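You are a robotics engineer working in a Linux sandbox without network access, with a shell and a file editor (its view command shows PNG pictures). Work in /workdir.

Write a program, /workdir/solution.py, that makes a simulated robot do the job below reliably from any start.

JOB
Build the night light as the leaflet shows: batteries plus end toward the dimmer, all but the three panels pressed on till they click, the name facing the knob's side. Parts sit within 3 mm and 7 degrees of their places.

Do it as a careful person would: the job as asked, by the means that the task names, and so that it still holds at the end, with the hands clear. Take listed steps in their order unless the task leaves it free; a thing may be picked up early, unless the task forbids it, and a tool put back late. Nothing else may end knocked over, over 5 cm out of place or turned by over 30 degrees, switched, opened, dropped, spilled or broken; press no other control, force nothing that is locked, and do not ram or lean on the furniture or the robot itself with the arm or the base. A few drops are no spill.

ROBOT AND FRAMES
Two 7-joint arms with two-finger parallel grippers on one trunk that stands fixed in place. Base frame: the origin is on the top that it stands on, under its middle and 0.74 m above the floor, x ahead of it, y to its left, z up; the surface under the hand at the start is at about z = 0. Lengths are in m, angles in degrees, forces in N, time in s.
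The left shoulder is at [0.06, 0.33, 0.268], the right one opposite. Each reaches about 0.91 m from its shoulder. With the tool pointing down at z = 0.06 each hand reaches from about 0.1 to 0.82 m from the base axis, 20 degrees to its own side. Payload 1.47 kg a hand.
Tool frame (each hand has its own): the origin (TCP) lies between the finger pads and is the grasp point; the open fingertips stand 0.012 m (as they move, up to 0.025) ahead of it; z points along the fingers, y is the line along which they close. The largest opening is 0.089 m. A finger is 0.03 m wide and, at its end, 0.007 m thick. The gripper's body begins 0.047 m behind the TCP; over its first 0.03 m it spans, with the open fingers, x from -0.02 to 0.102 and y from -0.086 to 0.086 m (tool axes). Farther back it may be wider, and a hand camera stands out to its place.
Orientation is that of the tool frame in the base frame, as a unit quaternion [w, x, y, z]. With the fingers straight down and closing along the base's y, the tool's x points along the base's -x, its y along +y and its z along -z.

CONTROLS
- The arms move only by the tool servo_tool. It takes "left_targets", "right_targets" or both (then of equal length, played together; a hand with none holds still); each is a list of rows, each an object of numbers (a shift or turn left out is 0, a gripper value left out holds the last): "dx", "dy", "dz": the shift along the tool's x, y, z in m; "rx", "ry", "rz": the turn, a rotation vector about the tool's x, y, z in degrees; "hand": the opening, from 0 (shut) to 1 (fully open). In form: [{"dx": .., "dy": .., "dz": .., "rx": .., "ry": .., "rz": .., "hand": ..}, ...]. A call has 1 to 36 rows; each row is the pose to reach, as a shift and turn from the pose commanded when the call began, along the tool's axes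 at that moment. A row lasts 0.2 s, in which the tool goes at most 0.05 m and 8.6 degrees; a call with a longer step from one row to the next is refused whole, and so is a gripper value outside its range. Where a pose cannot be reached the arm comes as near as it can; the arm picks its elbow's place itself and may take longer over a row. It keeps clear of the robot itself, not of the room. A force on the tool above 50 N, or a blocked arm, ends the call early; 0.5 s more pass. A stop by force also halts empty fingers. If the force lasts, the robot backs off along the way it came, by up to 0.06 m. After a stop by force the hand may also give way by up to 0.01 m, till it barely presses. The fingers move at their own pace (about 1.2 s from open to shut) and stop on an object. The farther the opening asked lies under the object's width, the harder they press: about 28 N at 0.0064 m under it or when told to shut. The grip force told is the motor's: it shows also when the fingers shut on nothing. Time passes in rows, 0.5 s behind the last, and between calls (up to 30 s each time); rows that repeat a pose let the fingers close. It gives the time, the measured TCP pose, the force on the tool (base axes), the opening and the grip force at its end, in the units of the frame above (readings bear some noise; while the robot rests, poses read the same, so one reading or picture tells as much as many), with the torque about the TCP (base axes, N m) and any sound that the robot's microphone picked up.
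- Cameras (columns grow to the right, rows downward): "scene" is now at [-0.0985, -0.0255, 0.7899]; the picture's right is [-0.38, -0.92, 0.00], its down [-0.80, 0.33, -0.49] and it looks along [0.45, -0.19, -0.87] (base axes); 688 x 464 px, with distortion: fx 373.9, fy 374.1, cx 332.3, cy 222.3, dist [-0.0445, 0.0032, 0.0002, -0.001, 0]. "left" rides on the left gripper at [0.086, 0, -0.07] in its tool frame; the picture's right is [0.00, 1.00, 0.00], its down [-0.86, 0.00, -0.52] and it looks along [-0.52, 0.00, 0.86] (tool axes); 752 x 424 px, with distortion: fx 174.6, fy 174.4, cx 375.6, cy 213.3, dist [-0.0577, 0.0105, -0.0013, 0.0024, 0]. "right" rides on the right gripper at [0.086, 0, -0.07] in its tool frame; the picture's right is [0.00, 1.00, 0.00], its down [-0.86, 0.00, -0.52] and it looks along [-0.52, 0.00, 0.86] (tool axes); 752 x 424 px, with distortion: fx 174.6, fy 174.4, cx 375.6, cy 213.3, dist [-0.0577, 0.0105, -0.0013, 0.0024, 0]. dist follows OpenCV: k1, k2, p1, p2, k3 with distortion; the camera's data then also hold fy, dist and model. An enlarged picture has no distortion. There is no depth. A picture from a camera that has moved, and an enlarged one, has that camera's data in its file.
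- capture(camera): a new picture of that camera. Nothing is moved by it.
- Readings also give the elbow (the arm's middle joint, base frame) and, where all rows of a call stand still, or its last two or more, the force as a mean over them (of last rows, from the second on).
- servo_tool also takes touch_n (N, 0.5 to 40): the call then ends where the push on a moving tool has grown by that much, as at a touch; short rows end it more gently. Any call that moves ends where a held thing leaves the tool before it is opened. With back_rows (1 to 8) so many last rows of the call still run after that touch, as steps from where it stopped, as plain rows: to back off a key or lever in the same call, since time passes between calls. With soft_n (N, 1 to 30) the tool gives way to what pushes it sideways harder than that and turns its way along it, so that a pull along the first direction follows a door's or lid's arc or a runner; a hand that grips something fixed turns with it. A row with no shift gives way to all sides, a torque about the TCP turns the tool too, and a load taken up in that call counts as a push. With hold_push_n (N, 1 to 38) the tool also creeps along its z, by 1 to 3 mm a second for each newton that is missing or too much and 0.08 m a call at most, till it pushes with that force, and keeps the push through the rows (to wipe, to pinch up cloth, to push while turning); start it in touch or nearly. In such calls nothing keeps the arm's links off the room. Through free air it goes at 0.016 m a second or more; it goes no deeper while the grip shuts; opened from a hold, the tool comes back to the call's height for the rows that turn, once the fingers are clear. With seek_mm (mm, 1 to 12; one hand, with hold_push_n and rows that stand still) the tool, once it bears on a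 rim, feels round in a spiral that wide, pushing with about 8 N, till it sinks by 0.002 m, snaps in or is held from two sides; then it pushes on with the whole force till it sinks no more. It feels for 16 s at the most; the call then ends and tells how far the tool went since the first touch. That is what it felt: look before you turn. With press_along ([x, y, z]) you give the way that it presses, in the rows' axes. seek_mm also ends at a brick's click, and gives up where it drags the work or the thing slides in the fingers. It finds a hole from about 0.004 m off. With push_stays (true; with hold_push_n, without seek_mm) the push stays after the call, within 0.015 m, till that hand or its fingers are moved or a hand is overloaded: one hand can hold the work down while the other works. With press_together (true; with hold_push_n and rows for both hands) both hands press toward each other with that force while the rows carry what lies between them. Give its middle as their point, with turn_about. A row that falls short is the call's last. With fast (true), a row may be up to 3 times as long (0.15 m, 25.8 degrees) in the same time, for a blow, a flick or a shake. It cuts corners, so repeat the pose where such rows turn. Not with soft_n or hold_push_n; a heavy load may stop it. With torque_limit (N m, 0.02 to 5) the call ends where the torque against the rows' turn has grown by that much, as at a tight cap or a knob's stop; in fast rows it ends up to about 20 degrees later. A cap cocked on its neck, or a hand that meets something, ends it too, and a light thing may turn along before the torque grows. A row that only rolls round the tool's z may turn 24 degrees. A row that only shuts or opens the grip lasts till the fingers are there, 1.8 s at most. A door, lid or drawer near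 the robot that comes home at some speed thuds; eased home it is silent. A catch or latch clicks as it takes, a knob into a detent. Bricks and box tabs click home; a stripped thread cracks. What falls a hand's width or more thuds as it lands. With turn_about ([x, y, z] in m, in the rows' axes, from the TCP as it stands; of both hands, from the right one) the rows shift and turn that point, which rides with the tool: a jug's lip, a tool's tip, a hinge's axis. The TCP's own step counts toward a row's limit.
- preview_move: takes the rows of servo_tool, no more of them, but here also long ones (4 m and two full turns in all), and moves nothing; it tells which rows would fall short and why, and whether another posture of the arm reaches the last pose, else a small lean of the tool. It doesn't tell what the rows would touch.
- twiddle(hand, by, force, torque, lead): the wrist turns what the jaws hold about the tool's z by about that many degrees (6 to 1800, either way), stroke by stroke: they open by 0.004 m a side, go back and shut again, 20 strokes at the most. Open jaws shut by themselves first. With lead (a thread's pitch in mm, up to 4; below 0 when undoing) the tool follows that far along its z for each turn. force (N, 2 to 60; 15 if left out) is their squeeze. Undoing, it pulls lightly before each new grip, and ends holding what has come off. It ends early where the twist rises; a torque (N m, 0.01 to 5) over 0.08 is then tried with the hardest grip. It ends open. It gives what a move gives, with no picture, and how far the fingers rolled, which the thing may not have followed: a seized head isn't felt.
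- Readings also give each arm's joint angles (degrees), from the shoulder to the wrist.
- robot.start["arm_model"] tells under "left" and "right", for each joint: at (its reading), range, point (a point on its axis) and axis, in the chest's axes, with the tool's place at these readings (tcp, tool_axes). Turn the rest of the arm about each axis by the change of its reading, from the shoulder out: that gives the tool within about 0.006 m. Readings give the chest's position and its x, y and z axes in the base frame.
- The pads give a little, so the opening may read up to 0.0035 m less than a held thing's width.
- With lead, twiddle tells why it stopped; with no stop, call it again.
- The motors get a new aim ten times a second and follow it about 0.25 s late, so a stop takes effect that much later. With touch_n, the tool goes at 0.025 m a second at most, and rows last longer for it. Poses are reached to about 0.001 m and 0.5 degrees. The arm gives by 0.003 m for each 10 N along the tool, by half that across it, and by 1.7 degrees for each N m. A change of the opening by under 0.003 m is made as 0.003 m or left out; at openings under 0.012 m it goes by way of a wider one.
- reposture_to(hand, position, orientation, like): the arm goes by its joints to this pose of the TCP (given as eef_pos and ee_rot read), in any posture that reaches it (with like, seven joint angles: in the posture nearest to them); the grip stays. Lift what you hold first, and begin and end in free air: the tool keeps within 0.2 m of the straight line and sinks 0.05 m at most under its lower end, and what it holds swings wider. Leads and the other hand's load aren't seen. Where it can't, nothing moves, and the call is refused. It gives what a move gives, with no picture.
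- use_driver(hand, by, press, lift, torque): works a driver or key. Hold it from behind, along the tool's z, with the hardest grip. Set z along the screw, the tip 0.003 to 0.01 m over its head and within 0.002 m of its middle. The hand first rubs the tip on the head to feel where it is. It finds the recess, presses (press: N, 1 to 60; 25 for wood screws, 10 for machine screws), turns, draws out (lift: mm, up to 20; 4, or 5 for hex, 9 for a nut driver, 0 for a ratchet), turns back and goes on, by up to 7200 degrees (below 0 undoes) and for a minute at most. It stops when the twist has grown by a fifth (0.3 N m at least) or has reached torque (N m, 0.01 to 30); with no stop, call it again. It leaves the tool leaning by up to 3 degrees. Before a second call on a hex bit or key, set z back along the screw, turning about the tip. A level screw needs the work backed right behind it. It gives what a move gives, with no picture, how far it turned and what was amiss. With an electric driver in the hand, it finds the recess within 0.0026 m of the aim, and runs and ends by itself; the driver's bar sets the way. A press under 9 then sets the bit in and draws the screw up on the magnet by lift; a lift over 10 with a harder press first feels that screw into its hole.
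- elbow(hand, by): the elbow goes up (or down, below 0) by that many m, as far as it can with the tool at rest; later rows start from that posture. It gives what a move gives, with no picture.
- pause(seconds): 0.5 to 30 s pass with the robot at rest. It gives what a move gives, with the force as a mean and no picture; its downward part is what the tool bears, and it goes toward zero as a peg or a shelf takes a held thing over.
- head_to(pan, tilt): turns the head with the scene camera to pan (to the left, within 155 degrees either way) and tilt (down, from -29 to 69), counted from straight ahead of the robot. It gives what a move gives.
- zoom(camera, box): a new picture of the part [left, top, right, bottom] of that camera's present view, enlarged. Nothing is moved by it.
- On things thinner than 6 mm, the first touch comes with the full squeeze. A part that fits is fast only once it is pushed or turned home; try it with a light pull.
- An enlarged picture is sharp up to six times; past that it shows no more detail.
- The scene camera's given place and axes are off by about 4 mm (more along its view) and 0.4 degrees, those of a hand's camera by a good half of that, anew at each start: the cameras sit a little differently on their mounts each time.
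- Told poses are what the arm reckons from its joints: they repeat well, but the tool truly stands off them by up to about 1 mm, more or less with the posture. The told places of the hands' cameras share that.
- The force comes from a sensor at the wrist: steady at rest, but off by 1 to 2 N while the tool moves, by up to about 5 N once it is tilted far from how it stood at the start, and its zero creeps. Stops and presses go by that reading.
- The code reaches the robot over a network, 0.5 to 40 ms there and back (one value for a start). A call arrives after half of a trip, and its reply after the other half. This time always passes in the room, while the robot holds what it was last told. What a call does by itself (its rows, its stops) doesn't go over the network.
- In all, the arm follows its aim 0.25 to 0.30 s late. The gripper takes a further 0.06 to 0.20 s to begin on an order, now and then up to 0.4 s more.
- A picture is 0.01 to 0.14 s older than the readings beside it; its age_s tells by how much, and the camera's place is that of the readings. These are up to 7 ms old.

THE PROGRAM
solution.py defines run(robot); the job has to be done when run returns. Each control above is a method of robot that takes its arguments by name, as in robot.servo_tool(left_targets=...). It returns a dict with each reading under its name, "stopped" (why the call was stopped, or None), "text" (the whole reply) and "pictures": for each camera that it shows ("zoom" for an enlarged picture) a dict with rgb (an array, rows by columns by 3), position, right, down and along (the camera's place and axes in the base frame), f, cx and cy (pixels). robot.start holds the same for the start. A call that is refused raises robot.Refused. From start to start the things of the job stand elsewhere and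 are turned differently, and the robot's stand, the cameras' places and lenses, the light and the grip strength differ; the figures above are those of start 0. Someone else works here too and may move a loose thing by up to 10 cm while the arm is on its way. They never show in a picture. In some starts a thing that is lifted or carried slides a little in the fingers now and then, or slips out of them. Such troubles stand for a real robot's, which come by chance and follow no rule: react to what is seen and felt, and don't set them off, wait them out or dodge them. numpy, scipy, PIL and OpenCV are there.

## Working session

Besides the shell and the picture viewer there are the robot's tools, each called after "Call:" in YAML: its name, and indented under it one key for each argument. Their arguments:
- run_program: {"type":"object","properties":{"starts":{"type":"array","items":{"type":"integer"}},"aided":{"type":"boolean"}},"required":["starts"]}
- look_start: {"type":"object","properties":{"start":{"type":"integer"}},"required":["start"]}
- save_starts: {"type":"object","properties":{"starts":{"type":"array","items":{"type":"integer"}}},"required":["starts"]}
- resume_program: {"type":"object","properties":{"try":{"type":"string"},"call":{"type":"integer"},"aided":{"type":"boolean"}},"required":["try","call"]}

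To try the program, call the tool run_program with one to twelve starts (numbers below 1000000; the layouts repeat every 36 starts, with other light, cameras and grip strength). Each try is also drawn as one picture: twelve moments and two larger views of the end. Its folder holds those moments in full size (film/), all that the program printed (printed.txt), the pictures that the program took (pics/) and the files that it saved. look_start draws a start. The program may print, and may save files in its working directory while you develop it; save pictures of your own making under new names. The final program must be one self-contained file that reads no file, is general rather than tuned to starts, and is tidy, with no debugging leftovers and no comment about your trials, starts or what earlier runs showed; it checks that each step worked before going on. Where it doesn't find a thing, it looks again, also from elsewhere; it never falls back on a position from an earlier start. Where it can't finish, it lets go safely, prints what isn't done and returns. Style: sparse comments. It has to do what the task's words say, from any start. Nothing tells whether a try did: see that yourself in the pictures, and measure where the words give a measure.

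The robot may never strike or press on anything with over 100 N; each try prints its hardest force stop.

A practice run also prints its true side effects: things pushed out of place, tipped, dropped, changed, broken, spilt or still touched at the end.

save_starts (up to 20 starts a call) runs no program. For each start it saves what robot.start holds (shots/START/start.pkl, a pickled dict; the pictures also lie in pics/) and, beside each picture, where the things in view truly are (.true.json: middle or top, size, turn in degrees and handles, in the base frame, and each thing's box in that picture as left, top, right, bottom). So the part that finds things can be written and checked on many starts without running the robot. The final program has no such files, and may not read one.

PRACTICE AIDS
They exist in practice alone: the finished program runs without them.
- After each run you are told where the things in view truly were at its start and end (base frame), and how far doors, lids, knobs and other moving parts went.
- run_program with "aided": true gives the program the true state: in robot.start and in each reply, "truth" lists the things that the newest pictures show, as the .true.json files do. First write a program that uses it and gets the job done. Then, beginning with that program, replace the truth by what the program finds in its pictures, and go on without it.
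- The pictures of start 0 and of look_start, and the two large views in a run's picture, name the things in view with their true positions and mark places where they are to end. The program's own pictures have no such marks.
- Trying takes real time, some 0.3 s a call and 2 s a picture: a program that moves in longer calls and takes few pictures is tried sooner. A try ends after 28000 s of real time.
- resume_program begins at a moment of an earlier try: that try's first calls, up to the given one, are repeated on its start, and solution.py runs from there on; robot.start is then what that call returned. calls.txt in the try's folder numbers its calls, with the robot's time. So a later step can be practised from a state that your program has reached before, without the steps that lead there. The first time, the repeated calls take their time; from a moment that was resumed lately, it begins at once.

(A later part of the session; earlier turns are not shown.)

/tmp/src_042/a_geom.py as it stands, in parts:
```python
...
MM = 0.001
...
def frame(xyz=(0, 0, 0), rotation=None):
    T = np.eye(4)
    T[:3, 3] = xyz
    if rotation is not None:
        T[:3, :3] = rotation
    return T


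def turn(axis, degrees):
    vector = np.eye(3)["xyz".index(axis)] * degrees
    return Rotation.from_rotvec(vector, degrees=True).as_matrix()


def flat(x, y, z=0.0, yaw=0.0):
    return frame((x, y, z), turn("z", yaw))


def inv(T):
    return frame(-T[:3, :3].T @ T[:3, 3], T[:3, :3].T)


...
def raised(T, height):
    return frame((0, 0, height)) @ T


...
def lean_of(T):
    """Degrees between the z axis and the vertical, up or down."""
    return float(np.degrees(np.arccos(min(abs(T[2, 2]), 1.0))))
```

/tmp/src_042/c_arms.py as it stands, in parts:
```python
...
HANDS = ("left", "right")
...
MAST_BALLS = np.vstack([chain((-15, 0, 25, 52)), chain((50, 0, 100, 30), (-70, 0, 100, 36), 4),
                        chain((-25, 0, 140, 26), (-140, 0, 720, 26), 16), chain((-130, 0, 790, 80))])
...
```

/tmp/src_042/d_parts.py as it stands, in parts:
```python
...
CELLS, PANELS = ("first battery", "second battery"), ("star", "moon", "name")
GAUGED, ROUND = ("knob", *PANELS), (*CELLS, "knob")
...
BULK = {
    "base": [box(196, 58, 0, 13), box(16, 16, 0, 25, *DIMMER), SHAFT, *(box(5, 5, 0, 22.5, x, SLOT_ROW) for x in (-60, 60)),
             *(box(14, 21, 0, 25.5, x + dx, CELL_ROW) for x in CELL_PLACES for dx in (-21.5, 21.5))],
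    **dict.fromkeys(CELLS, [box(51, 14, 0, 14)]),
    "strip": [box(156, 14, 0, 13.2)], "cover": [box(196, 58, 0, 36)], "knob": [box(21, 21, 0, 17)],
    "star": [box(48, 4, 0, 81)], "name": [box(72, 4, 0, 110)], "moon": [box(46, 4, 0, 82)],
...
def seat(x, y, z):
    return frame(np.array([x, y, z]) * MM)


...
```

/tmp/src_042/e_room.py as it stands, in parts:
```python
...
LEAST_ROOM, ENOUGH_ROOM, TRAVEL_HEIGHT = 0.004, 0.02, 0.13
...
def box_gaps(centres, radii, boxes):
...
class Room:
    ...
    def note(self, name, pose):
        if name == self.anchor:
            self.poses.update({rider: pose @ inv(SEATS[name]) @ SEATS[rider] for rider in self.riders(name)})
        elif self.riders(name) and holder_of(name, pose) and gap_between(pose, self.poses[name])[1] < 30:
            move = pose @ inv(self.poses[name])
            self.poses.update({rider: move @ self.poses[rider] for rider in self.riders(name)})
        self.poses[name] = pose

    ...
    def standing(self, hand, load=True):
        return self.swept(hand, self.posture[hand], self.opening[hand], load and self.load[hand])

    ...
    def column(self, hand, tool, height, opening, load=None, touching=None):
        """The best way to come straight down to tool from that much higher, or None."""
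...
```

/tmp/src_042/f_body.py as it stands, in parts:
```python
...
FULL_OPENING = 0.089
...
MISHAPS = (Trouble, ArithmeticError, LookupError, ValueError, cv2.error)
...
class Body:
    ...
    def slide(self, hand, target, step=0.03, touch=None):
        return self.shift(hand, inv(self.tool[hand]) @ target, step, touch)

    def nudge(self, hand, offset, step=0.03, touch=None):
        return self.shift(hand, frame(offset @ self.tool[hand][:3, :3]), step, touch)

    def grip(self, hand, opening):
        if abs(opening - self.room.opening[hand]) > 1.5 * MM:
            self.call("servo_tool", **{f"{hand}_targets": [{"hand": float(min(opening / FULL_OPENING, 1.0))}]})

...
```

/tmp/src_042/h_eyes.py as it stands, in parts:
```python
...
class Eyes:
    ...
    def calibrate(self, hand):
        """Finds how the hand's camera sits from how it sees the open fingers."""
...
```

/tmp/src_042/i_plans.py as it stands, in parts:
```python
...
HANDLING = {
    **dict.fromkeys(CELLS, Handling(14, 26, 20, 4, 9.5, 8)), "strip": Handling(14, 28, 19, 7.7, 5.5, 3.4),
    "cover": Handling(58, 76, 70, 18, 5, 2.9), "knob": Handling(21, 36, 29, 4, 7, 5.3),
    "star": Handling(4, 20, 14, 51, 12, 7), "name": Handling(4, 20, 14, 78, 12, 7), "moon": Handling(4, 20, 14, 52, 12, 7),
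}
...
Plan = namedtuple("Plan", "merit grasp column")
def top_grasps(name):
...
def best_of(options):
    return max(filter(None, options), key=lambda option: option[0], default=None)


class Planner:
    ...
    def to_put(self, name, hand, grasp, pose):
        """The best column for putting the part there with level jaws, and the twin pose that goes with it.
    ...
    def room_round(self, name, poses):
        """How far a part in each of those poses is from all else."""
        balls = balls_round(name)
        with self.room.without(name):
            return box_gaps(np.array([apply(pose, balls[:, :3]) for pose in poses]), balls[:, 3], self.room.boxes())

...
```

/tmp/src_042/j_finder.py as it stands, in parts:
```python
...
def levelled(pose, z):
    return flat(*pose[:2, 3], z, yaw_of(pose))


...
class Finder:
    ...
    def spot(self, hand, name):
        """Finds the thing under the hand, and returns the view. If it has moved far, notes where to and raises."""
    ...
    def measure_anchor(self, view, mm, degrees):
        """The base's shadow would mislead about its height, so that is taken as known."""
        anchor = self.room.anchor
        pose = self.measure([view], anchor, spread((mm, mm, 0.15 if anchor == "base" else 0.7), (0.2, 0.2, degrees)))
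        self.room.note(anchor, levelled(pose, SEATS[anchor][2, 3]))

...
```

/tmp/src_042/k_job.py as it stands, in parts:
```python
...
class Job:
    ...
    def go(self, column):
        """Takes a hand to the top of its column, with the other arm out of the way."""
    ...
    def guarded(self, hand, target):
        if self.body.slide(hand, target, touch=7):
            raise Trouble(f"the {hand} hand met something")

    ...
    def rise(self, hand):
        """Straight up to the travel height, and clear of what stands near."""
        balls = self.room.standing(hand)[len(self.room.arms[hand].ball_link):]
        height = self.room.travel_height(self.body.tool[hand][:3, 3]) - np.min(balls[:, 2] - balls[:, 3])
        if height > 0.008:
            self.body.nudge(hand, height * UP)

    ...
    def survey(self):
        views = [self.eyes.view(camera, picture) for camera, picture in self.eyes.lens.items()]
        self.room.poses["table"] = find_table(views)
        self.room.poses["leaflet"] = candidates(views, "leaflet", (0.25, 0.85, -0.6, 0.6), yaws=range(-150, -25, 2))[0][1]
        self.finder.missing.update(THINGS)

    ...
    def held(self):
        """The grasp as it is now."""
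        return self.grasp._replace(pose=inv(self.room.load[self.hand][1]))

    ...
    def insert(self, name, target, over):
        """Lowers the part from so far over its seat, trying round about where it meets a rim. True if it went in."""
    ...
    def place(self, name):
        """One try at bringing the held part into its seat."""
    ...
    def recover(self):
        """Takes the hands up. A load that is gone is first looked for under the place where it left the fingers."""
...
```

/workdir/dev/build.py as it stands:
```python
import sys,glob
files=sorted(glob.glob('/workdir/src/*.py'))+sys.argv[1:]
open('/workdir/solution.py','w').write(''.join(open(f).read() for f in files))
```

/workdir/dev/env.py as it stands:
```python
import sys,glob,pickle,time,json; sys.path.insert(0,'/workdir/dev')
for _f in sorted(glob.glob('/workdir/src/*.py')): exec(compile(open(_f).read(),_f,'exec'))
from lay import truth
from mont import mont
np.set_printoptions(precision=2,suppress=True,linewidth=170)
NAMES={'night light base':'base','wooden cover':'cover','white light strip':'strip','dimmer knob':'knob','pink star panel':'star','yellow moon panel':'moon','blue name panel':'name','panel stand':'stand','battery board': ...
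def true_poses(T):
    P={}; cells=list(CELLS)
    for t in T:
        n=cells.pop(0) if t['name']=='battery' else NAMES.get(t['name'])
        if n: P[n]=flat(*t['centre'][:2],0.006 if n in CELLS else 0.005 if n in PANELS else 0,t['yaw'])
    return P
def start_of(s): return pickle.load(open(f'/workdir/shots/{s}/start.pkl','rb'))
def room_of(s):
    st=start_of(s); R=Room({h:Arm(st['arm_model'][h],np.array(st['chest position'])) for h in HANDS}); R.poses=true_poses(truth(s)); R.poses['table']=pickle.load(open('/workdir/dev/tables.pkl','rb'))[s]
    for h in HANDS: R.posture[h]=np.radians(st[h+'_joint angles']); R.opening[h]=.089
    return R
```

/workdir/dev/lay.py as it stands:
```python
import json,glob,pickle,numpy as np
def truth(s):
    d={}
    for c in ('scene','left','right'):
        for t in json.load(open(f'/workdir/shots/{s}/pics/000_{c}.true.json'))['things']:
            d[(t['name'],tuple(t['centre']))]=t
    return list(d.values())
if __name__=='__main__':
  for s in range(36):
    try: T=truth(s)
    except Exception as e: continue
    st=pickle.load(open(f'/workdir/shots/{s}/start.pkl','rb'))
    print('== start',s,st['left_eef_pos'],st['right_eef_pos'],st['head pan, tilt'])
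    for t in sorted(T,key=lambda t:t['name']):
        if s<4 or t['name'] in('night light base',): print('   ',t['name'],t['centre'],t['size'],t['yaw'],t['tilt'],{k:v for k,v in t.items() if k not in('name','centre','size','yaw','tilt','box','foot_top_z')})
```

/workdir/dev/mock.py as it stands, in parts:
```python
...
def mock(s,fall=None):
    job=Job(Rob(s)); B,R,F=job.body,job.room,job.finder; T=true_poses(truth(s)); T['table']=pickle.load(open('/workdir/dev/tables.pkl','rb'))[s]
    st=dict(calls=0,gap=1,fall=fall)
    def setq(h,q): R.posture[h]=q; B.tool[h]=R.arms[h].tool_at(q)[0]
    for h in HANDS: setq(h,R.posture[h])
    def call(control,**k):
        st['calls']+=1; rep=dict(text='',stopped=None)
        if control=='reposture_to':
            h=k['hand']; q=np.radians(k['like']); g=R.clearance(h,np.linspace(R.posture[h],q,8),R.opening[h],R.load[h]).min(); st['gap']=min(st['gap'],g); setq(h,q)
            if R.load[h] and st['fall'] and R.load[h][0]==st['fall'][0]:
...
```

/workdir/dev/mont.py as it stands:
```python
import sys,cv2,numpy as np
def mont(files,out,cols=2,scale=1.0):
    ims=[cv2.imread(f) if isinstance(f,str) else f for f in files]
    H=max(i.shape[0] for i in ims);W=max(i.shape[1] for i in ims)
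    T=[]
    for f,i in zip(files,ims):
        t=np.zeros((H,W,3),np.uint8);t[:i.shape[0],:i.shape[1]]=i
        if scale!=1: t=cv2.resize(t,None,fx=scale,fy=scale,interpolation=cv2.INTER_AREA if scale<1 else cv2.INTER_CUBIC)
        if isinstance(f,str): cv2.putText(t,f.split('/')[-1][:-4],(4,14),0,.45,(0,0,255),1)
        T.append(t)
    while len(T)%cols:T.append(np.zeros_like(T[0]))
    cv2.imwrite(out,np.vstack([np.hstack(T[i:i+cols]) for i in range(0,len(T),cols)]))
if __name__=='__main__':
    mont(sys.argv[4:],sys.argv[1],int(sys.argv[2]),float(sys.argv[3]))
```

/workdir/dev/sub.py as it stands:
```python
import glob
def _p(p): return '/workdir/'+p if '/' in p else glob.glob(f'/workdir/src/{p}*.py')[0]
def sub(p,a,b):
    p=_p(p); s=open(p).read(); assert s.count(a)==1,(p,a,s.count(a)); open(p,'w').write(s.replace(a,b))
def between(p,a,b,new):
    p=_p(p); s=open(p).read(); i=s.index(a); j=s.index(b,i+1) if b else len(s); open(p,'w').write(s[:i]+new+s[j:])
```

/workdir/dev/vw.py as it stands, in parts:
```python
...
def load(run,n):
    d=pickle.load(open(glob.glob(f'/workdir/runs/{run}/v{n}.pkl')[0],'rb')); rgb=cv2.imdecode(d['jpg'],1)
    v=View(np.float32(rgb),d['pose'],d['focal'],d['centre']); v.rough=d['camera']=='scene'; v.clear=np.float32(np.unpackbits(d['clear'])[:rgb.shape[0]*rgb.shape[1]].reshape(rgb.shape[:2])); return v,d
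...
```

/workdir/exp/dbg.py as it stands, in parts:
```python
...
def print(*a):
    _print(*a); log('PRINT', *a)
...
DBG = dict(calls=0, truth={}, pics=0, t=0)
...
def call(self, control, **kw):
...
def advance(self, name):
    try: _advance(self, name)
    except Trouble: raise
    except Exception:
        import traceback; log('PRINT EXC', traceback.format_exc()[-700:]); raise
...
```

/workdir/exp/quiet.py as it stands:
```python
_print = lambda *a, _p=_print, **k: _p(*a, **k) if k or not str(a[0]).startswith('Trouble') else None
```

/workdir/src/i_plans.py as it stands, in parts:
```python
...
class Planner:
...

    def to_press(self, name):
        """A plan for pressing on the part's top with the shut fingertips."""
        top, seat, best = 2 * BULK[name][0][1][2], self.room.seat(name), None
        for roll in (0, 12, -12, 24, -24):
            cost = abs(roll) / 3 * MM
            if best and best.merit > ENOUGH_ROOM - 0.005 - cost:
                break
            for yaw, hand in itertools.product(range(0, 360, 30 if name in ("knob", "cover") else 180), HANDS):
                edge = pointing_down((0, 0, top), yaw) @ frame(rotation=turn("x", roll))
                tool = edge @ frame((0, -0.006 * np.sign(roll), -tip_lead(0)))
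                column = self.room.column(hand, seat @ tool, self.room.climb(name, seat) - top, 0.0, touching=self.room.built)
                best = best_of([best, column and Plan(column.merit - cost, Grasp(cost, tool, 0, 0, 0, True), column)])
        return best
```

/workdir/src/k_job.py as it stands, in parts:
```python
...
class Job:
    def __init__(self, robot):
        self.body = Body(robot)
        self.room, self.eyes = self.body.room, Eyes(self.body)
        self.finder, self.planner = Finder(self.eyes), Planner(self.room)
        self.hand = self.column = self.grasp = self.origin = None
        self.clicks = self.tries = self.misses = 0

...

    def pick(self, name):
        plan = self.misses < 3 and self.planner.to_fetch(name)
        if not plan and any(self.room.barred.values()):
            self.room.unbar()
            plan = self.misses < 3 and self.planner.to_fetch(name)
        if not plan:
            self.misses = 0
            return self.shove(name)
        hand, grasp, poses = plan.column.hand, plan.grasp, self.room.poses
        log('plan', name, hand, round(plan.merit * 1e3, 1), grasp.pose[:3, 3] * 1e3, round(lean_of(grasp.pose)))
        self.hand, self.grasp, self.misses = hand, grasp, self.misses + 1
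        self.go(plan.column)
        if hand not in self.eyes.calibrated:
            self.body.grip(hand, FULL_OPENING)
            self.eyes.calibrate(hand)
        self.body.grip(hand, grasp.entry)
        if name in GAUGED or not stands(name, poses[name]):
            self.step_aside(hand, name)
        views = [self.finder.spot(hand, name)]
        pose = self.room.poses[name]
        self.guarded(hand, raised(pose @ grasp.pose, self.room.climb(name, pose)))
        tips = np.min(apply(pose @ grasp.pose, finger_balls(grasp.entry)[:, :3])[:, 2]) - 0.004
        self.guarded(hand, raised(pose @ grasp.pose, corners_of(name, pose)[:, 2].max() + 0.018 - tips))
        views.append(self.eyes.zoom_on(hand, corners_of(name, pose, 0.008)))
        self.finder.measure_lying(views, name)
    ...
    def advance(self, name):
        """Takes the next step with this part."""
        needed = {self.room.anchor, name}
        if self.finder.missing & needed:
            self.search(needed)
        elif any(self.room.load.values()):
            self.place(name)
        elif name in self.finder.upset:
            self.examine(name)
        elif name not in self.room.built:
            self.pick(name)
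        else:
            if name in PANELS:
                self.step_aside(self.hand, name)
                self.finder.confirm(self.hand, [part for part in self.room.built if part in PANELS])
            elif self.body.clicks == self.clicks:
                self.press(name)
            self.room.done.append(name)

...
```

```bash
cd /workdir && rm -rf /tmp/src_043 && cp -r src /tmp/src_043 && cat > dev/e17.py <<'EOF'
from sub import *
sub('i','''    def to_press(self, name):''','''    def to_make_room(self):
        """For a bare base that stands against the robot's feet: a plan to take it by its sides, and a step away; or None."""
        base, (middle, half) = self.room.poses["base"], BULK["cover"][0]
        feet = np.vstack([MAST_BALLS[0], *(self.room.standing(hand)[0] for hand in HANDS)])
        steps = [0.02 * turn("z", yaw)[:, 0] for yaw in range(0, 360, 15)]
        moved = [frame(step) @ base for step in steps]
        gap, *gaps = (box_gaps(feet[None, :, :3], feet[:, 3], [(pose @ middle, half)])[0] for pose in [base, *moved])
        gaps = np.minimum(gaps, self.room_round("base", moved))
        if self.room.built != ["base"] or gap > min(0.012, gaps.max() - 0.004):
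            return None
        step, plans = steps[gaps.argmax()], []
        for grasp, hand in itertools.product(list(top_grasps("cover"))[::5], HANDS):
            grasp = grasp._replace(pose=raised(grasp.pose, (2 - HANDLING["cover"].tips) * MM))
            start, end = (self.room.column(hand, pose @ grasp.pose, TRAVEL_HEIGHT, grasp.entry, touching=["base"])
                          for pose in (base, frame(step) @ base))
            plans.append(start and end and Plan(min(start.merit, end.merit) - grasp.cost, grasp, start))
        return best_of(plans) and (best_of(plans), step)

    def to_press(self, name):''')
sub('k','''    def pick(self, name):''','''    def approach(self, plan):
        """Brings a hand over what it is to take, with its jaws ready."""
        hand = plan.column.hand
        self.go(plan.column)
        if hand not in self.eyes.calibrated:
            self.body.grip(hand, FULL_OPENING)
            self.eyes.calibrate(hand)
        self.body.grip(hand, plan.grasp.entry)

    def make_room(self, plan, step):
        """Slides the base away from the robot, on which the cover would catch."""
        hand, grasp = plan.column.hand, plan.grasp
        log('plan base', hand, round(plan.merit * 1e3, 1), grasp.pose[:3, 3] * 1e3, step * 1e3, 0)
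        self.slides += 1
        self.approach(plan)
        self.finder.measure_anchor(self.finder.spot(hand, "base"), 2, 1)
        for height in (0.06, 0.008, 0.0):
            self.guarded(hand, raised(self.room.poses["base"] @ grasp.pose, height))
        self.body.grip(hand, 0)
        self.body.nudge(hand, step, step=0.005, touch=12)
        self.room.note("base", levelled(self.body.tool[hand] @ inv(grasp.pose), 0))
        self.body.grip(hand, grasp.entry)
        self.rise(hand)
        self.finder.spot(hand, "base")

    def pick(self, name):''')
sub('k','''        self.go(plan.column)
        if hand not in self.eyes.calibrated:
            self.body.grip(hand, FULL_OPENING)
            self.eyes.calibrate(hand)
        self.body.grip(hand, grasp.entry)
        if name in GAUGED''','''        self.approach(plan)
        if name in GAUGED''')
sub('k','self.clicks = self.tries = self.misses = 0','self.clicks = self.tries = self.misses = self.slides = 0')
sub('k','''        elif name not in self.room.built:
            self.pick(name)''','''        elif self.slides < 3 and (way := self.planner.to_make_room()):
            self.make_room(*way)
        elif name not in self.room.built:
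            self.pick(name)''')
EOF
cd dev && python3 e17.py && cat > t_room.py <<'EOF'
from env import *
def log(*a,**k): pass
for s in (12,10,0,16):
    R=room_of(s); P=Planner(R); t=time.time()
    w=P.to_make_room()
    print(s, round(time.time()-t,2), w and (w[0].merit, w[0].column.hand, w[0].grasp.pose[:3,3], lean_of(w[0].grasp.pose), np.degrees(w[0].column.posture).round(), w[1]*1e3))
print([ (g.pose[:3,3]*1e3, round(lean_of(g.pose))) for g in list(top_grasps("cover"))[::5]])
EOF
OMP_NUM_THREADS=1 PYTHONPATH=.:$PYTHONPATH python3 t_room.py; python3 --version
```

```text
12 0.48 (np.float64(0.015052967042723023), 'left', array([-0.06,  0.  ,  0.02]), 0.0, array([ 83.,   1.,  -1., 129.,   0.,  50.,  -6.]), array([10.  , 17.32,  0.  ]))
10 0.01 None
0 0.0 None
16 0.0 None
[(array([ 0.  ,  0.  , 39.33]), 0), (array([ 0.  ,  0.  , 39.33]), 0), (array([30.  ,  0.  , 39.33]), 0), (array([30.  ,  0.  , 39.33]), 0), (array([-30.  ,   0.  ,  39.33]), 0), (array([-30.  ,   0.  ,  39.33]), 0), (array([60.  ,  0.  , 39.33]), 0), (array([60.  ,  0.  , 39.33]), 0), (array([-60.  ,   0.  ,  39.33]), 0), (array([-60.  ,   0.  ,  39.33]), 0)]
Python 3.13.15
```

```bash
cd /workdir && cat > /tmp/e.py <<'EOF'
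import sys; sys.path.insert(0,'/workdir/dev')
from sub import *
sub('i','''        for grasp, hand in itertools.product(list(top_grasps("cover"))[::5], HANDS):
''','''        for grasp, hand in itertools.product((grasp for grasp in top_grasps("cover") if grasp.pose[2, 2] < -0.99), HANDS):
''')
EOF
python3 /tmp/e.py && cat > exp/mode_height.py <<'EOF'


def run(robot):
    job = Job(robot); B, R = job.body, job.room; RNG = np.random.default_rng()
    job.survey(); n = int(RNG.integers(3)); drops = 0; out = []
    def cells():
        B.call('capture', camera='scene')
        return [np.array([*t['centre'], t['yaw']]) for t in DBG['truth'] if t['name'] == 'battery']
    for name in CELLS:
        while drops < 9:
            for _ in range(12):
                try: job.misses = 0; job.advance(name)
                except MISHAPS as t: log('PRINT', t); job.recover()
                if any(R.load.values()): break
            else: out.append('nopick'); break
            hand = job.hand
            try:
                put = job.to_put(R.seat(name))
                if not put: job.place(name); continue
                job.go(put.column)
                h = (0.13, 0.07, 0.045)[n % 3]; n += 1; drops += 1
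                B.slide(hand, frame([*RNG.uniform(-0.006, 0.006, 2), 0]) @ raised(R.seat(name) @ put.twin @ job.held().pose, h - 0.017))
            except Trouble as t:
                log('PRINT', t); job.recover(); continue
            B.call('pause', seconds=0.5)
            at = B.tool[hand] @ R.load[hand][1]
            before = cells()
            B.grip(hand, 0.022); R.load[hand] = None
            B.call('pause', seconds=8); job.rise(hand)
            T = [c for c in cells() if all(np.linalg.norm(c[:3] - b[:3]) > 0.004 for b in before)]
            if not T or T[0][2] < -0.02:
                out.append(f'{h*1e3:.0f}:LOST'); R.poses.pop(name, None); R.done.append(name); break
            c = T[0]; out.append(f'{h*1e3:.0f}:{np.linalg.norm(c[:2] - at[:2, 3])*100:.0f}' + ('b' if c[2] > 0.012 else ''))
            R.poses[name] = flat(*c[:2], 0, c[3]); job.finder.upset.add(name)
    _print('DROPS', *out)
EOF
python3 dev/build.py exp/dbg.py exp/quiet.py exp/mode_height.py
```

```text
(no output)
```

Call:
run_program:
  starts: [14,4,9,12,5,1,11,20]
  aided: true

```text
start 14: the program ran to its end; ended at 957 s after 637 calls; force stops 0; side effects: none; picture: runs/047_start14/film.png
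truly, at the start (base frame, m): night light base middle [0.314, -0.037, 0.026], turned -4.0 degrees; yellow moon panel middle [0.341, -0.204, 0.046], turned -81.0 degrees; blue name panel middle [0.356, -0.298, 0.06], turned -81.0 degrees; pink star panel middle [0.33, -0.13, 0.046], turned -81.0 degrees; battery middle [0.083, 0.165, 0.013], turned -74.0 degrees; battery middle [0.131, 0.179, 0.013], turned -74.0 degrees; white light strip middle [0.226, 0.338, 0.007], turned -72.0 degrees; wooden cover middle [0.079, -0.124, 0.018], turned 14.0 degrees; dimmer knob middle [0.339, 0.154, 0.009], turned -143.0 degrees; leaflet middle [0.539, 0.034, 0.133], turned -93.0 degrees; panel stand middle [0.344, -0.224, 0.009], turned -81.0 degrees; battery board middle [0.106, 0.171, 0.005], turned -74.0 degrees
truly, at the end (base frame, m): night light base middle [0.316, -0.037, 0.026], turned -4.0 degrees; yellow moon panel middle [0.341, -0.204, 0.046], turned -81.0 degrees; blue name panel middle [0.356, -0.298, 0.06], turned -81.0 degrees; pink star panel middle [0.33, -0.13, 0.046], turned -81.0 degrees; battery middle [0.32, -0.071, 0.016], turned 119.0 degrees; battery middle [0.078, -0.252, 0.007], turned 133.0 degrees; white light strip middle [0.226, 0.338, 0.007], turned -72.0 degrees; wooden cover middle [0.079, -0.124, 0.018], turned 14.0 degrees; dimmer knob middle [0.339, 0.154, 0.009], turned -143.0 degrees; panel stand middle [0.344, -0.224, 0.009], turned -81.0 degrees; battery board middle [0.106, 0.171, 0.005], turned -74.0 degrees; leaflet middle [0.539, 0.034, 0.133], turned -93.0 degrees
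DROPS 45:10 130:10 70:0b 45:2b 130:28 nopick 70:3b 45:0b 130:3b nopick

start 4: the program ran to its end; ended at 655 s after 447 calls; force stops 0; side effects: none; picture: runs/047_start4/film.png
truly, at the start (base frame, m): night light base middle [0.333, -0.176, 0.026], turned 153.0 degrees; yellow moon panel middle [0.444, -0.424, 0.046], turned -106.0 degrees; blue name panel middle [0.418, -0.516, 0.06], turned -106.0 degrees; pink star panel middle [0.465, -0.352, 0.046], turned -106.0 degrees; battery middle [0.26, 0.029, 0.013], turned -102.0 degrees; battery middle [0.309, 0.019, 0.013], turned -102.0 degrees; white light strip middle [0.404, 0.104, 0.007], turned -64.0 degrees; wooden cover middle [0.234, -0.38, 0.018], turned -59.0 degrees; dimmer knob middle [0.191, -0.164, 0.009], turned -79.0 degrees; panel stand middle [0.439, -0.443, 0.009], turned -106.0 degrees; battery board middle [0.283, 0.025, 0.005], turned -102.0 degrees; leaflet middle [0.631, -0.309, 0.133], turned -89.0 degrees; pillar candle middle [0.65, -0.75, 0.055], turned -83.0 degrees
truly, at the end (base frame, m): night light base middle [0.333, -0.177, 0.026], turned 152.0 degrees; yellow moon panel middle [0.444, -0.424, 0.046], turned -106.0 degrees; blue name panel middle [0.418, -0.516, 0.06], turned -106.0 degrees; pink star panel middle [0.465, -0.352, 0.046], turned -106.0 degrees; battery middle [0.26, 0.03, 0.013], turned -102.0 degrees; battery middle [0.513, -0.134, 0.007], turned -62.0 degrees; white light strip middle [0.404, 0.108, 0.007], turned -63.0 degrees; wooden cover middle [0.232, -0.379, 0.018], turned -60.0 degrees; dimmer knob middle [0.191, -0.164, 0.009], turned -79.0 degrees; leaflet middle [0.631, -0.309, 0.133], turned -89.0 degrees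; battery board middle [0.283, 0.025, 0.005], turned -102.0 degrees; panel stand middle [0.439, -0.444, 0.009], turned -106.0 degrees
DROPS 45:40 130:3b 70:22 45:0b 130:30 70:12 45:0b 130:18 70:14

start 9: the program ran to its end; ended at 822 s after 538 calls; force stops 0; side effects: none; picture: runs/047_start9/film.png
truly, at the start (base frame, m): night light base middle [0.253, -0.063, 0.026], turned 12.0 degrees; yellow moon panel middle [0.346, -0.349, 0.046], turned -98.0 degrees; blue name panel middle [0.333, -0.443, 0.06], turned -98.0 degrees; pink star panel middle [0.356, -0.275, 0.046], turned -98.0 degrees; battery middle [0.148, 0.063, 0.013], turned -98.0 degrees; battery middle [0.198, 0.056, 0.013], turned -98.0 degrees; white light strip middle [0.171, 0.233, 0.007], turned -134.0 degrees; wooden cover middle [0.209, -0.246, 0.018], turned 79.0 degrees; dimmer knob middle [0.413, 0.037, 0.009], turned 10.0 degrees; leaflet middle [0.554, -0.061, 0.133], turned -89.0 degrees; panel stand middle [0.343, -0.369, 0.009], turned -98.0 degrees; battery board middle [0.172, 0.06, 0.005], turned -98.0 degrees; stock carton middle [0.6, 0.44, 0.04], turned -97.0 degrees
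truly, at the end (base frame, m): night light base middle [0.252, -0.064, 0.026], turned 10.0 degrees; yellow moon panel middle [0.346, -0.349, 0.046], turned -98.0 degrees; blue name panel middle [0.333, -0.443, 0.06], turned -98.0 degrees; pink star panel middle [0.356, -0.275, 0.046], turned -98.0 degrees; battery middle [0.188, -0.077, 0.02], turned -48.0 degrees; battery middle [0.258, -0.05, 0.02], turned -91.0 degrees; white light strip middle [0.171, 0.233, 0.007], turned -134.0 degrees; wooden cover middle [0.209, -0.246, 0.018], turned 79.0 degrees; dimmer knob middle [0.413, 0.037, 0.009], turned 10.0 degrees; battery board middle [0.172, 0.06, 0.005], turned -98.0 degrees; leaflet middle [0.554, -0.061, 0.133], turned -89.0 degrees; panel stand middle [0.343, -0.369, 0.009], turned -98.0 degrees
DROPS 70:1b nopick 45:0b 130:23 70:1b 45:0b 130:9 70:1b 45:23 130:3b

start 12: the program ran to its end; ended at 484 s after 321 calls; force stops 0; side effects: none; picture: runs/047_start12/film.png
truly, at the start (base frame, m): night light base middle [0.124, -0.172, 0.026], turned -88.0 degrees; yellow moon panel middle [0.311, -0.351, 0.046], turned -109.0 degrees; blue name panel middle [0.28, -0.441, 0.06], turned -109.0 degrees; pink star panel middle [0.336, -0.281, 0.046], turned -109.0 degrees; battery middle [0.226, 0.019, 0.013], turned -91.0 degrees; battery middle [0.276, 0.018, 0.013], turned -91.0 degrees; white light strip middle [0.431, 0.153, 0.007], turned 72.0 degrees; wooden cover middle [0.303, -0.143, 0.018], turned -169.0 degrees; dimmer knob middle [0.148, 0.145, 0.009], turned 163.0 degrees; leaflet middle [0.591, -0.218, 0.133], turned -90.0 degrees; panel stand middle [0.305, -0.37, 0.009], turned -109.0 degrees; battery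 board middle [0.25, 0.018, 0.005], turned -91.0 degrees
truly, at the end (base frame, m): night light base middle [0.134, -0.155, 0.026], turned -88.0 degrees; yellow moon panel middle [0.311, -0.351, 0.046], turned -109.0 degrees; blue name panel middle [0.28, -0.441, 0.06], turned -109.0 degrees; pink star panel middle [0.336, -0.281, 0.046], turned -109.0 degrees; battery middle [0.187, -0.191, 0.011], turned 15.0 degrees; battery middle [0.111, 0.269, 0.007], turned 8.0 degrees; white light strip middle [0.431, 0.153, 0.007], turned 72.0 degrees; wooden cover middle [0.304, -0.143, 0.018], turned -169.0 degrees; dimmer knob middle [0.148, 0.145, 0.009], turned 163.0 degrees; battery board middle [0.25, 0.018, 0.005], turned -91.0 degrees; panel stand middle [0.305, -0.37, 0.009], turned -109.0 degrees; leaflet middle [0.591, -0.218, 0.133], turned -90.0 degrees
DROPS 130:36 nopick 70:8 nopick

start 5: the program ran to its end; ended at 859 s after 487 calls; force stops 0; side effects: none; picture: runs/047_start5/film.png
truly, at the start (base frame, m): night light base middle [0.348, 0.013, 0.026], turned 145.0 degrees; yellow moon panel middle [0.389, -0.204, 0.046], turned -90.0 degrees; blue name panel middle [0.389, -0.299, 0.06], turned -90.0 degrees; pink star panel middle [0.39, -0.129, 0.046], turned -90.0 degrees; battery middle [0.112, 0.132, 0.013], turned -84.0 degrees; battery middle [0.161, 0.137, 0.013], turned -84.0 degrees; white light strip middle [0.362, 0.196, 0.007], turned 156.0 degrees; wooden cover middle [0.144, -0.121, 0.018], turned -93.0 degrees; dimmer knob middle [0.137, 0.054, 0.009], turned 80.0 degrees; panel stand middle [0.389, -0.224, 0.009], turned -90.0 degrees; leaflet middle [0.58, -0.024, 0.133], turned -93.0 degrees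; battery board middle [0.135, 0.134, 0.005], turned -84.0 degrees
truly, at the end (base frame, m): night light base middle [0.367, 0.002, 0.026], turned 145.0 degrees; yellow moon panel middle [0.389, -0.204, 0.046], turned -90.0 degrees; blue name panel middle [0.389, -0.299, 0.06], turned -90.0 degrees; pink star panel middle [0.39, -0.129, 0.046], turned -90.0 degrees; battery middle [0.417, -0.057, 0.02], turned -99.0 degrees; battery middle [0.399, 0.044, 0.011], turned 57.0 degrees; white light strip middle [0.362, 0.196, 0.007], turned 156.0 degrees; wooden cover middle [0.144, -0.121, 0.018], turned -93.0 degrees; dimmer knob middle [0.137, 0.054, 0.009], turned 80.0 degrees; leaflet middle [0.58, -0.024, 0.133], turned -93.0 degrees; panel stand middle [0.389, -0.224, 0.009], turned -90.0 degrees; battery board middle [0.136, 0.134, 0.005], turned -84.0 degrees
DROPS 45:1b 130:0b 70:5b nopick 45:1b 130:15 70:5 nopick

start 1: the program ran to its end; ended at 707 s after 478 calls; force stops 0; side effects: none; picture: runs/047_start1/film.png
truly, at the start (base frame, m): night light base middle [0.308, -0.261, 0.026], turned -162.0 degrees; yellow moon panel middle [0.37, -0.478, 0.046], turned -83.0 degrees; blue name panel middle [0.381, -0.572, 0.06], turned -83.0 degrees; pink star panel middle [0.361, -0.403, 0.046], turned -83.0 degrees; battery middle [0.165, -0.097, 0.013], turned -117.0 degrees; battery middle [0.209, -0.12, 0.013], turned -117.0 degrees; white light strip middle [0.4, 0.039, 0.007], turned 174.0 degrees; wooden cover middle [0.099, -0.501, 0.018], turned -147.0 degrees; dimmer knob middle [0.067, -0.068, 0.009], turned -136.0 degrees; panel stand middle [0.372, -0.498, 0.009], turned -83.0 degrees; leaflet middle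 [0.593, -0.27, 0.133], turned -82.0 degrees; battery board middle [0.186, -0.108, 0.005], turned -117.0 degrees
truly, at the end (base frame, m): night light base middle [0.308, -0.261, 0.026], turned -162.0 degrees; yellow moon panel middle [0.37, -0.478, 0.046], turned -83.0 degrees; blue name panel middle [0.381, -0.572, 0.06], turned -83.0 degrees; pink star panel middle [0.361, -0.403, 0.046], turned -83.0 degrees; battery middle [0.311, -0.257, 0.02], turned 127.0 degrees; battery middle [0.35, -0.205, 0.014], turned -38.0 degrees; white light strip middle [0.4, 0.039, 0.007], turned 174.0 degrees; wooden cover middle [0.099, -0.501, 0.018], turned -147.0 degrees; dimmer knob middle [0.067, -0.068, 0.009], turned -136.0 degrees; battery board middle [0.186, -0.108, 0.005], turned -117.0 degrees; leaflet middle [0.593, -0.27, 0.133], turned -82.0 degrees; panel stand middle [0.372, -0.498, 0.009], turned -83.0 degrees
DROPS 130:3b nopick 70:0b 45:2b nopick

start 11: the program ran to its end; ended at 896 s after 513 calls; force stops 0; side effects: none; picture: runs/047_start11/film.png
truly, at the start (base frame, m): night light base middle [0.305, -0.246, 0.026], turned -85.0 degrees; yellow moon panel middle [0.406, -0.34, 0.046], turned -97.0 degrees; blue name panel middle [0.394, -0.434, 0.06], turned -97.0 degrees; pink star panel middle [0.415, -0.265, 0.046], turned -97.0 degrees; battery middle [0.313, -0.046, 0.013], turned -79.0 degrees; battery middle [0.362, -0.037, 0.013], turned -79.0 degrees; white light strip middle [0.474, -0.1, 0.007], turned -94.0 degrees; wooden cover middle [0.205, -0.457, 0.018], turned -49.0 degrees; dimmer knob middle [0.208, -0.171, 0.009], turned 37.0 degrees; leaflet middle [0.642, -0.14, 0.133], turned -90.0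 degrees; battery board middle [0.336, -0.042, 0.005], turned -79.0 degrees; panel stand middle [0.403, -0.36, 0.009], turned -97.0 degrees; pillar candle middle [0.65, -0.75, 0.055], turned -83.0 degrees
truly, at the end (base frame, m): night light base middle [0.306, -0.246, 0.026], turned -86.0 degrees; yellow moon panel middle [0.406, -0.34, 0.046], turned -97.0 degrees; blue name panel middle [0.394, -0.434, 0.06], turned -97.0 degrees; pink star panel middle [0.415, -0.265, 0.046], turned -97.0 degrees; battery middle [0.47, -0.122, 0.007], turned -88.0 degrees; battery middle [-0.009, -0.058, 0.007], turned 177.0 degrees; white light strip middle [0.485, -0.107, 0.007], turned -86.0 degrees; wooden cover middle [0.205, -0.457, 0.018], turned -49.0 degrees; dimmer knob middle [0.208, -0.171, 0.009], turned 37.0 degrees; battery board middle [0.336, -0.042, 0.005], turned -79.0 degrees
DROPS 130:0b 70:19 nopick 45:9 130:11 70:0b 45:0b 130:36 nopick

start 20: the program ran to its end; ended at 911 s after 573 calls; force stops 0; side effects: none; picture: runs/047_start20/film.png
truly, at the start (base frame, m): night light base middle [0.411, -0.155, 0.026], turned 125.0 degrees; yellow moon panel middle [0.428, -0.426, 0.046], turned -80.0 degrees; blue name panel middle [0.445, -0.519, 0.06], turned -80.0 degrees; pink star panel middle [0.415, -0.352, 0.046], turned -80.0 degrees; battery middle [0.165, 0.047, 0.013], turned -111.0 degrees; battery middle [0.212, 0.029, 0.013], turned -111.0 degrees; white light strip middle [0.164, -0.216, 0.007], turned 109.0 degrees; wooden cover middle [0.23, -0.459, 0.018], turned 24.0 degrees; dimmer knob middle [0.379, 0.091, 0.009], turned 158.0 degrees; panel stand middle [0.432, -0.445, 0.009], turned -80.0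 degrees; leaflet middle [0.627, -0.213, 0.133], turned -85.0 degrees; battery board middle [0.187, 0.038, 0.005], turned -111.0 degrees; pillar candle middle [0.65, -0.75, 0.055], turned -83.0 degrees
truly, at the end (base frame, m): night light base middle [0.408, -0.155, 0.026], turned 124.0 degrees; yellow moon panel middle [0.428, -0.426, 0.046], turned -80.0 degrees; blue name panel middle [0.445, -0.519, 0.06], turned -80.0 degrees; pink star panel middle [0.415, -0.352, 0.046], turned -80.0 degrees; battery middle [0.451, -0.199, 0.024], turned -171.0 degrees; battery middle [0.198, -0.415, 0.007], turned -33.0 degrees; white light strip middle [0.163, -0.216, 0.007], turned 110.0 degrees; wooden cover middle [0.23, -0.459, 0.018], turned 24.0 degrees; dimmer knob middle [0.379, 0.091, 0.009], turned 158.0 degrees; leaflet middle [0.627, -0.213, 0.133], turned -85.0 degrees; battery board middle [0.187, 0.038, 0.005], turned -111.0 degrees; panel stand middle [0.432, -0.445, 0.009], turned -80.0 degrees
DROPS 45:1b nopick 130:0b 70:0b 45:2b 130:20 70:7 45:20 130:25 70:35
```

```bash
cd /workdir && cat > dev/t_nopick.py <<'EOF'
import sys,re,glob
for R in sorted(glob.glob(f'/workdir/runs/{sys.argv[1]}*')):
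    out=[]
    for l in open(R+'/log.txt'):
        m=re.match(r'\[(\d+)/(\d+)\] +(.*)',l)
        if not m: continue
        c,p,t=m.groups(); t=t.replace(' battery','').replace('the ','').replace('first','1').replace('second','2')
        if t.startswith('plan'):
            w=t.replace('[',' ').replace(']',' ').split(); out.append(f"P{w[1]}:{w[2][0]}{float(w[3]):.0f}"+(f"t{w[-1]}" if w[-1]!='0' else ''))
        elif t.startswith('made'): out.append(f"M@{p}")
        elif t.startswith('grip'): out.append(f"g{float(t.split()[1])*1e3:.0f}\n   ")
        elif t.startswith('PRINT'): out.append(f"<{p}:"+re.sub(r'Trouble: |stopped( in row \d+)? \(\w+ hand\): |; commanded.*|\.$','',t[6:]).replace('is not where it seemed to be','miss').replace('is not seen well from near','unwell').replace('lies differently','diff').replace('no hand can take','nohand')[:40]+'>')
    print('==',R.split('/')[-1],' '.join(out))
EOF
python3 dev/t_nopick.py 047
```

```text
== 047_start1 P1:l19 g14
    <17:1 miss> <27:1 miss> <37:1 miss> <47:1 miss> <59:1 miss> <71:1 miss> P2:l19 g14
    M@87 P2:l19 g14
    M@94 P2:l20 <96:left hand met something> P2:l20 g0
    <98:fingers missed 2> P2:l20 <100:left hand met something> P2:l20 <102:left hand met something> P2:l20 g0
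    <104:fingers missed 2> P2:l20 <106:left hand met something> P2:l20 g0
    <108:fingers missed 2> P2:l20 g0
    <110:fingers missed 2> P2:l20 <112:left hand met something> P2:l20 <114:left hand met something> P2:l20 <116:left hand met something>
== 047_start11 P1:r19 g14
    M@17 P1:r20 g14
    M@24 P1:r-20 <26:right hand met something> P1:r-21 <28:right hand met something> P1:r-21 <30:right hand met something> P1:r-21 <32:right hand met something> P1:r-21 g0
    <34:fingers missed 1> P1:r-20 <36:right hand met something> P1:r-21 g0
    <38:fingers missed 1> P1:r-20 <39:1 diff> P1:r-20 <41:right hand met something> P1:r-20 <43:right hand met something> P1:r-20 <45:right hand met something> P2:r18 g14
    M@52 P2:l-7 g14
    P2:l18 g14
    M@61 P2:l15t12 g14
    M@68 P2:l18 g14
    M@75 P2:l18 g14
    <79:right arm has no free way> <79:right arm has no free way> <79:right arm has no free way> M@81 <81:nohand 2> <81:nohand 2> <81:nohand 2> <81:nohand 2> <81:nohand 2> <81:nohand 2> <81:nohand 2> <81:nohand 2>
== 047_start12 Pbase:l15 P1:r17 g14
    M@18 <18:nohand 1> <18:nohand 1> <18:nohand 1> <18:nohand 1> <18:nohand 1> <18:nohand 1> <18:nohand 1> <18:nohand 1> <18:nohand 1> <18:nohand 1> <18:nohand 1> P2:l15 g14
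    <25:2 miss> <35:2 miss> <44:reposture_to was refused: it found no wa> <47:2 miss> <59:2 miss> <71:2 miss> M@83
== 047_start14 P1:r18 g14
    M@16 P1:l-7 g14
    P1:l20 g14
    M@25 P1:r19 g14
    M@32 P1:r17 g14
    M@39 P1:l-15 g49
    P1:l20 g14
    M@48 <48:nohand 1> <48:nohand 1> <48:nohand 1> <48:nohand 1> <48:nohand 1> <48:nohand 1> <48:nohand 1> <48:nohand 1> <48:nohand 1> <48:nohand 1> <48:nohand 1> P2:r14 g14
    M@55 P2:r-14 g14
    P2:r14 g14
    M@64 P2:r15 g14
    <71:2 miss> <81:2 miss> <92:2 miss> <102:2 miss> <112:right arm took another posture> <115:2 miss> M@126
== 047_start20 P1:r19 g14
    M@17 P1:r19 <19:right hand met something> P1:r20 <21:right hand met something> P1:r20 <23:right hand met something> P1:r20 <25:right hand met something> P1:r20 <27:right hand met something> P1:r20 <29:right hand met something> P1:r20 g12
    <31:held thing left tool> M@34 P1:r20 <36:right hand met something> P1:r20 g0
    <38:fingers missed 1> P1:r20 <40:right hand met something> P2:r20 g14
    M@47 P2:r19 g14
    M@54 P2:r19 g14
    M@61 P2:r-13 g49
    P2:r19 g14
    M@70 P2:r-13 <71:2 diff> P2:r12 g14
    M@78 P2:r19 g14
    M@85 P2:r19 g14
    M@92 P2:l-20 g49
    P2:l20 g14
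   
== 047_start4 P1:l19 g14
    M@16 P1:l20 g14
    M@23 P1:l-15 g49
    <25:held thing left tool> M@28 P1:l20 <30:1 unwell> P1:l19 <32:1 diff> P1:l19 g14
    M@39 P1:l-6 g49
    P1:l19 g14
    M@48 P1:l20 g14
    M@55 P1:r2t12 g14
    M@62 P1:r10 g14
    M@69 P1:l19 g14
    M@76 P1:l8 g14
   
== 047_start5 P1:r19 g14
    M@16 P1:r4 g14
    M@23 P1:r19 g14
    M@30 P1:r8 g21
    <32:fingers missed 1> P1:r8 g0
    <34:fingers missed 1> P1:r8 g21
    <36:fingers missed 1> P1:r8 <38:right hand met something> P1:r9 <40:right hand met something> P1:r8 <40:right arm took another posture> P1:r8 g21
    <42:fingers missed 1> P1:r8 <44:right hand met something> P1:r8 <46:right hand met something> P1:r8 <48:right hand met something> P1:r8 g21
    <50:fingers missed 1> P2:r20 g14
    M@57 P2:l19 g14
    M@64 P2:r19 g14
    <71:2 miss> M@81 P2:r-22 <83:right hand met something> <83:nohand 2> <83:nohand 2> <83:nohand 2> <83:nohand 2> <83:nohand 2> <83:nohand 2> <83:nohand 2> <83:nohand 2>
== 047_start9 P1:r19 g14
    M@17 P1:r19 <19:right hand met something> P1:r19 <21:right hand met something> P1:r20 <23:right hand met something> P1:r20 <25:right hand met something> P1:r20 <27:right hand met something> P1:r20 <29:right hand met something> P1:r20 <31:right hand met something> P1:r20 <33:right hand met something> P1:r20 <35:right hand met something> P1:r20 <37:right hand met something> P1:r20 <39:right hand met something> P2:r19 g14
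    M@46 P2:r19 g14
    M@53 P2:l4 g14
    M@60 P2:l6 g14
    M@67 P2:l20 g14
    M@74 P2:l10 g14
    M@81 P2:l20 g14
    M@88 P2:l15 g14
   
```

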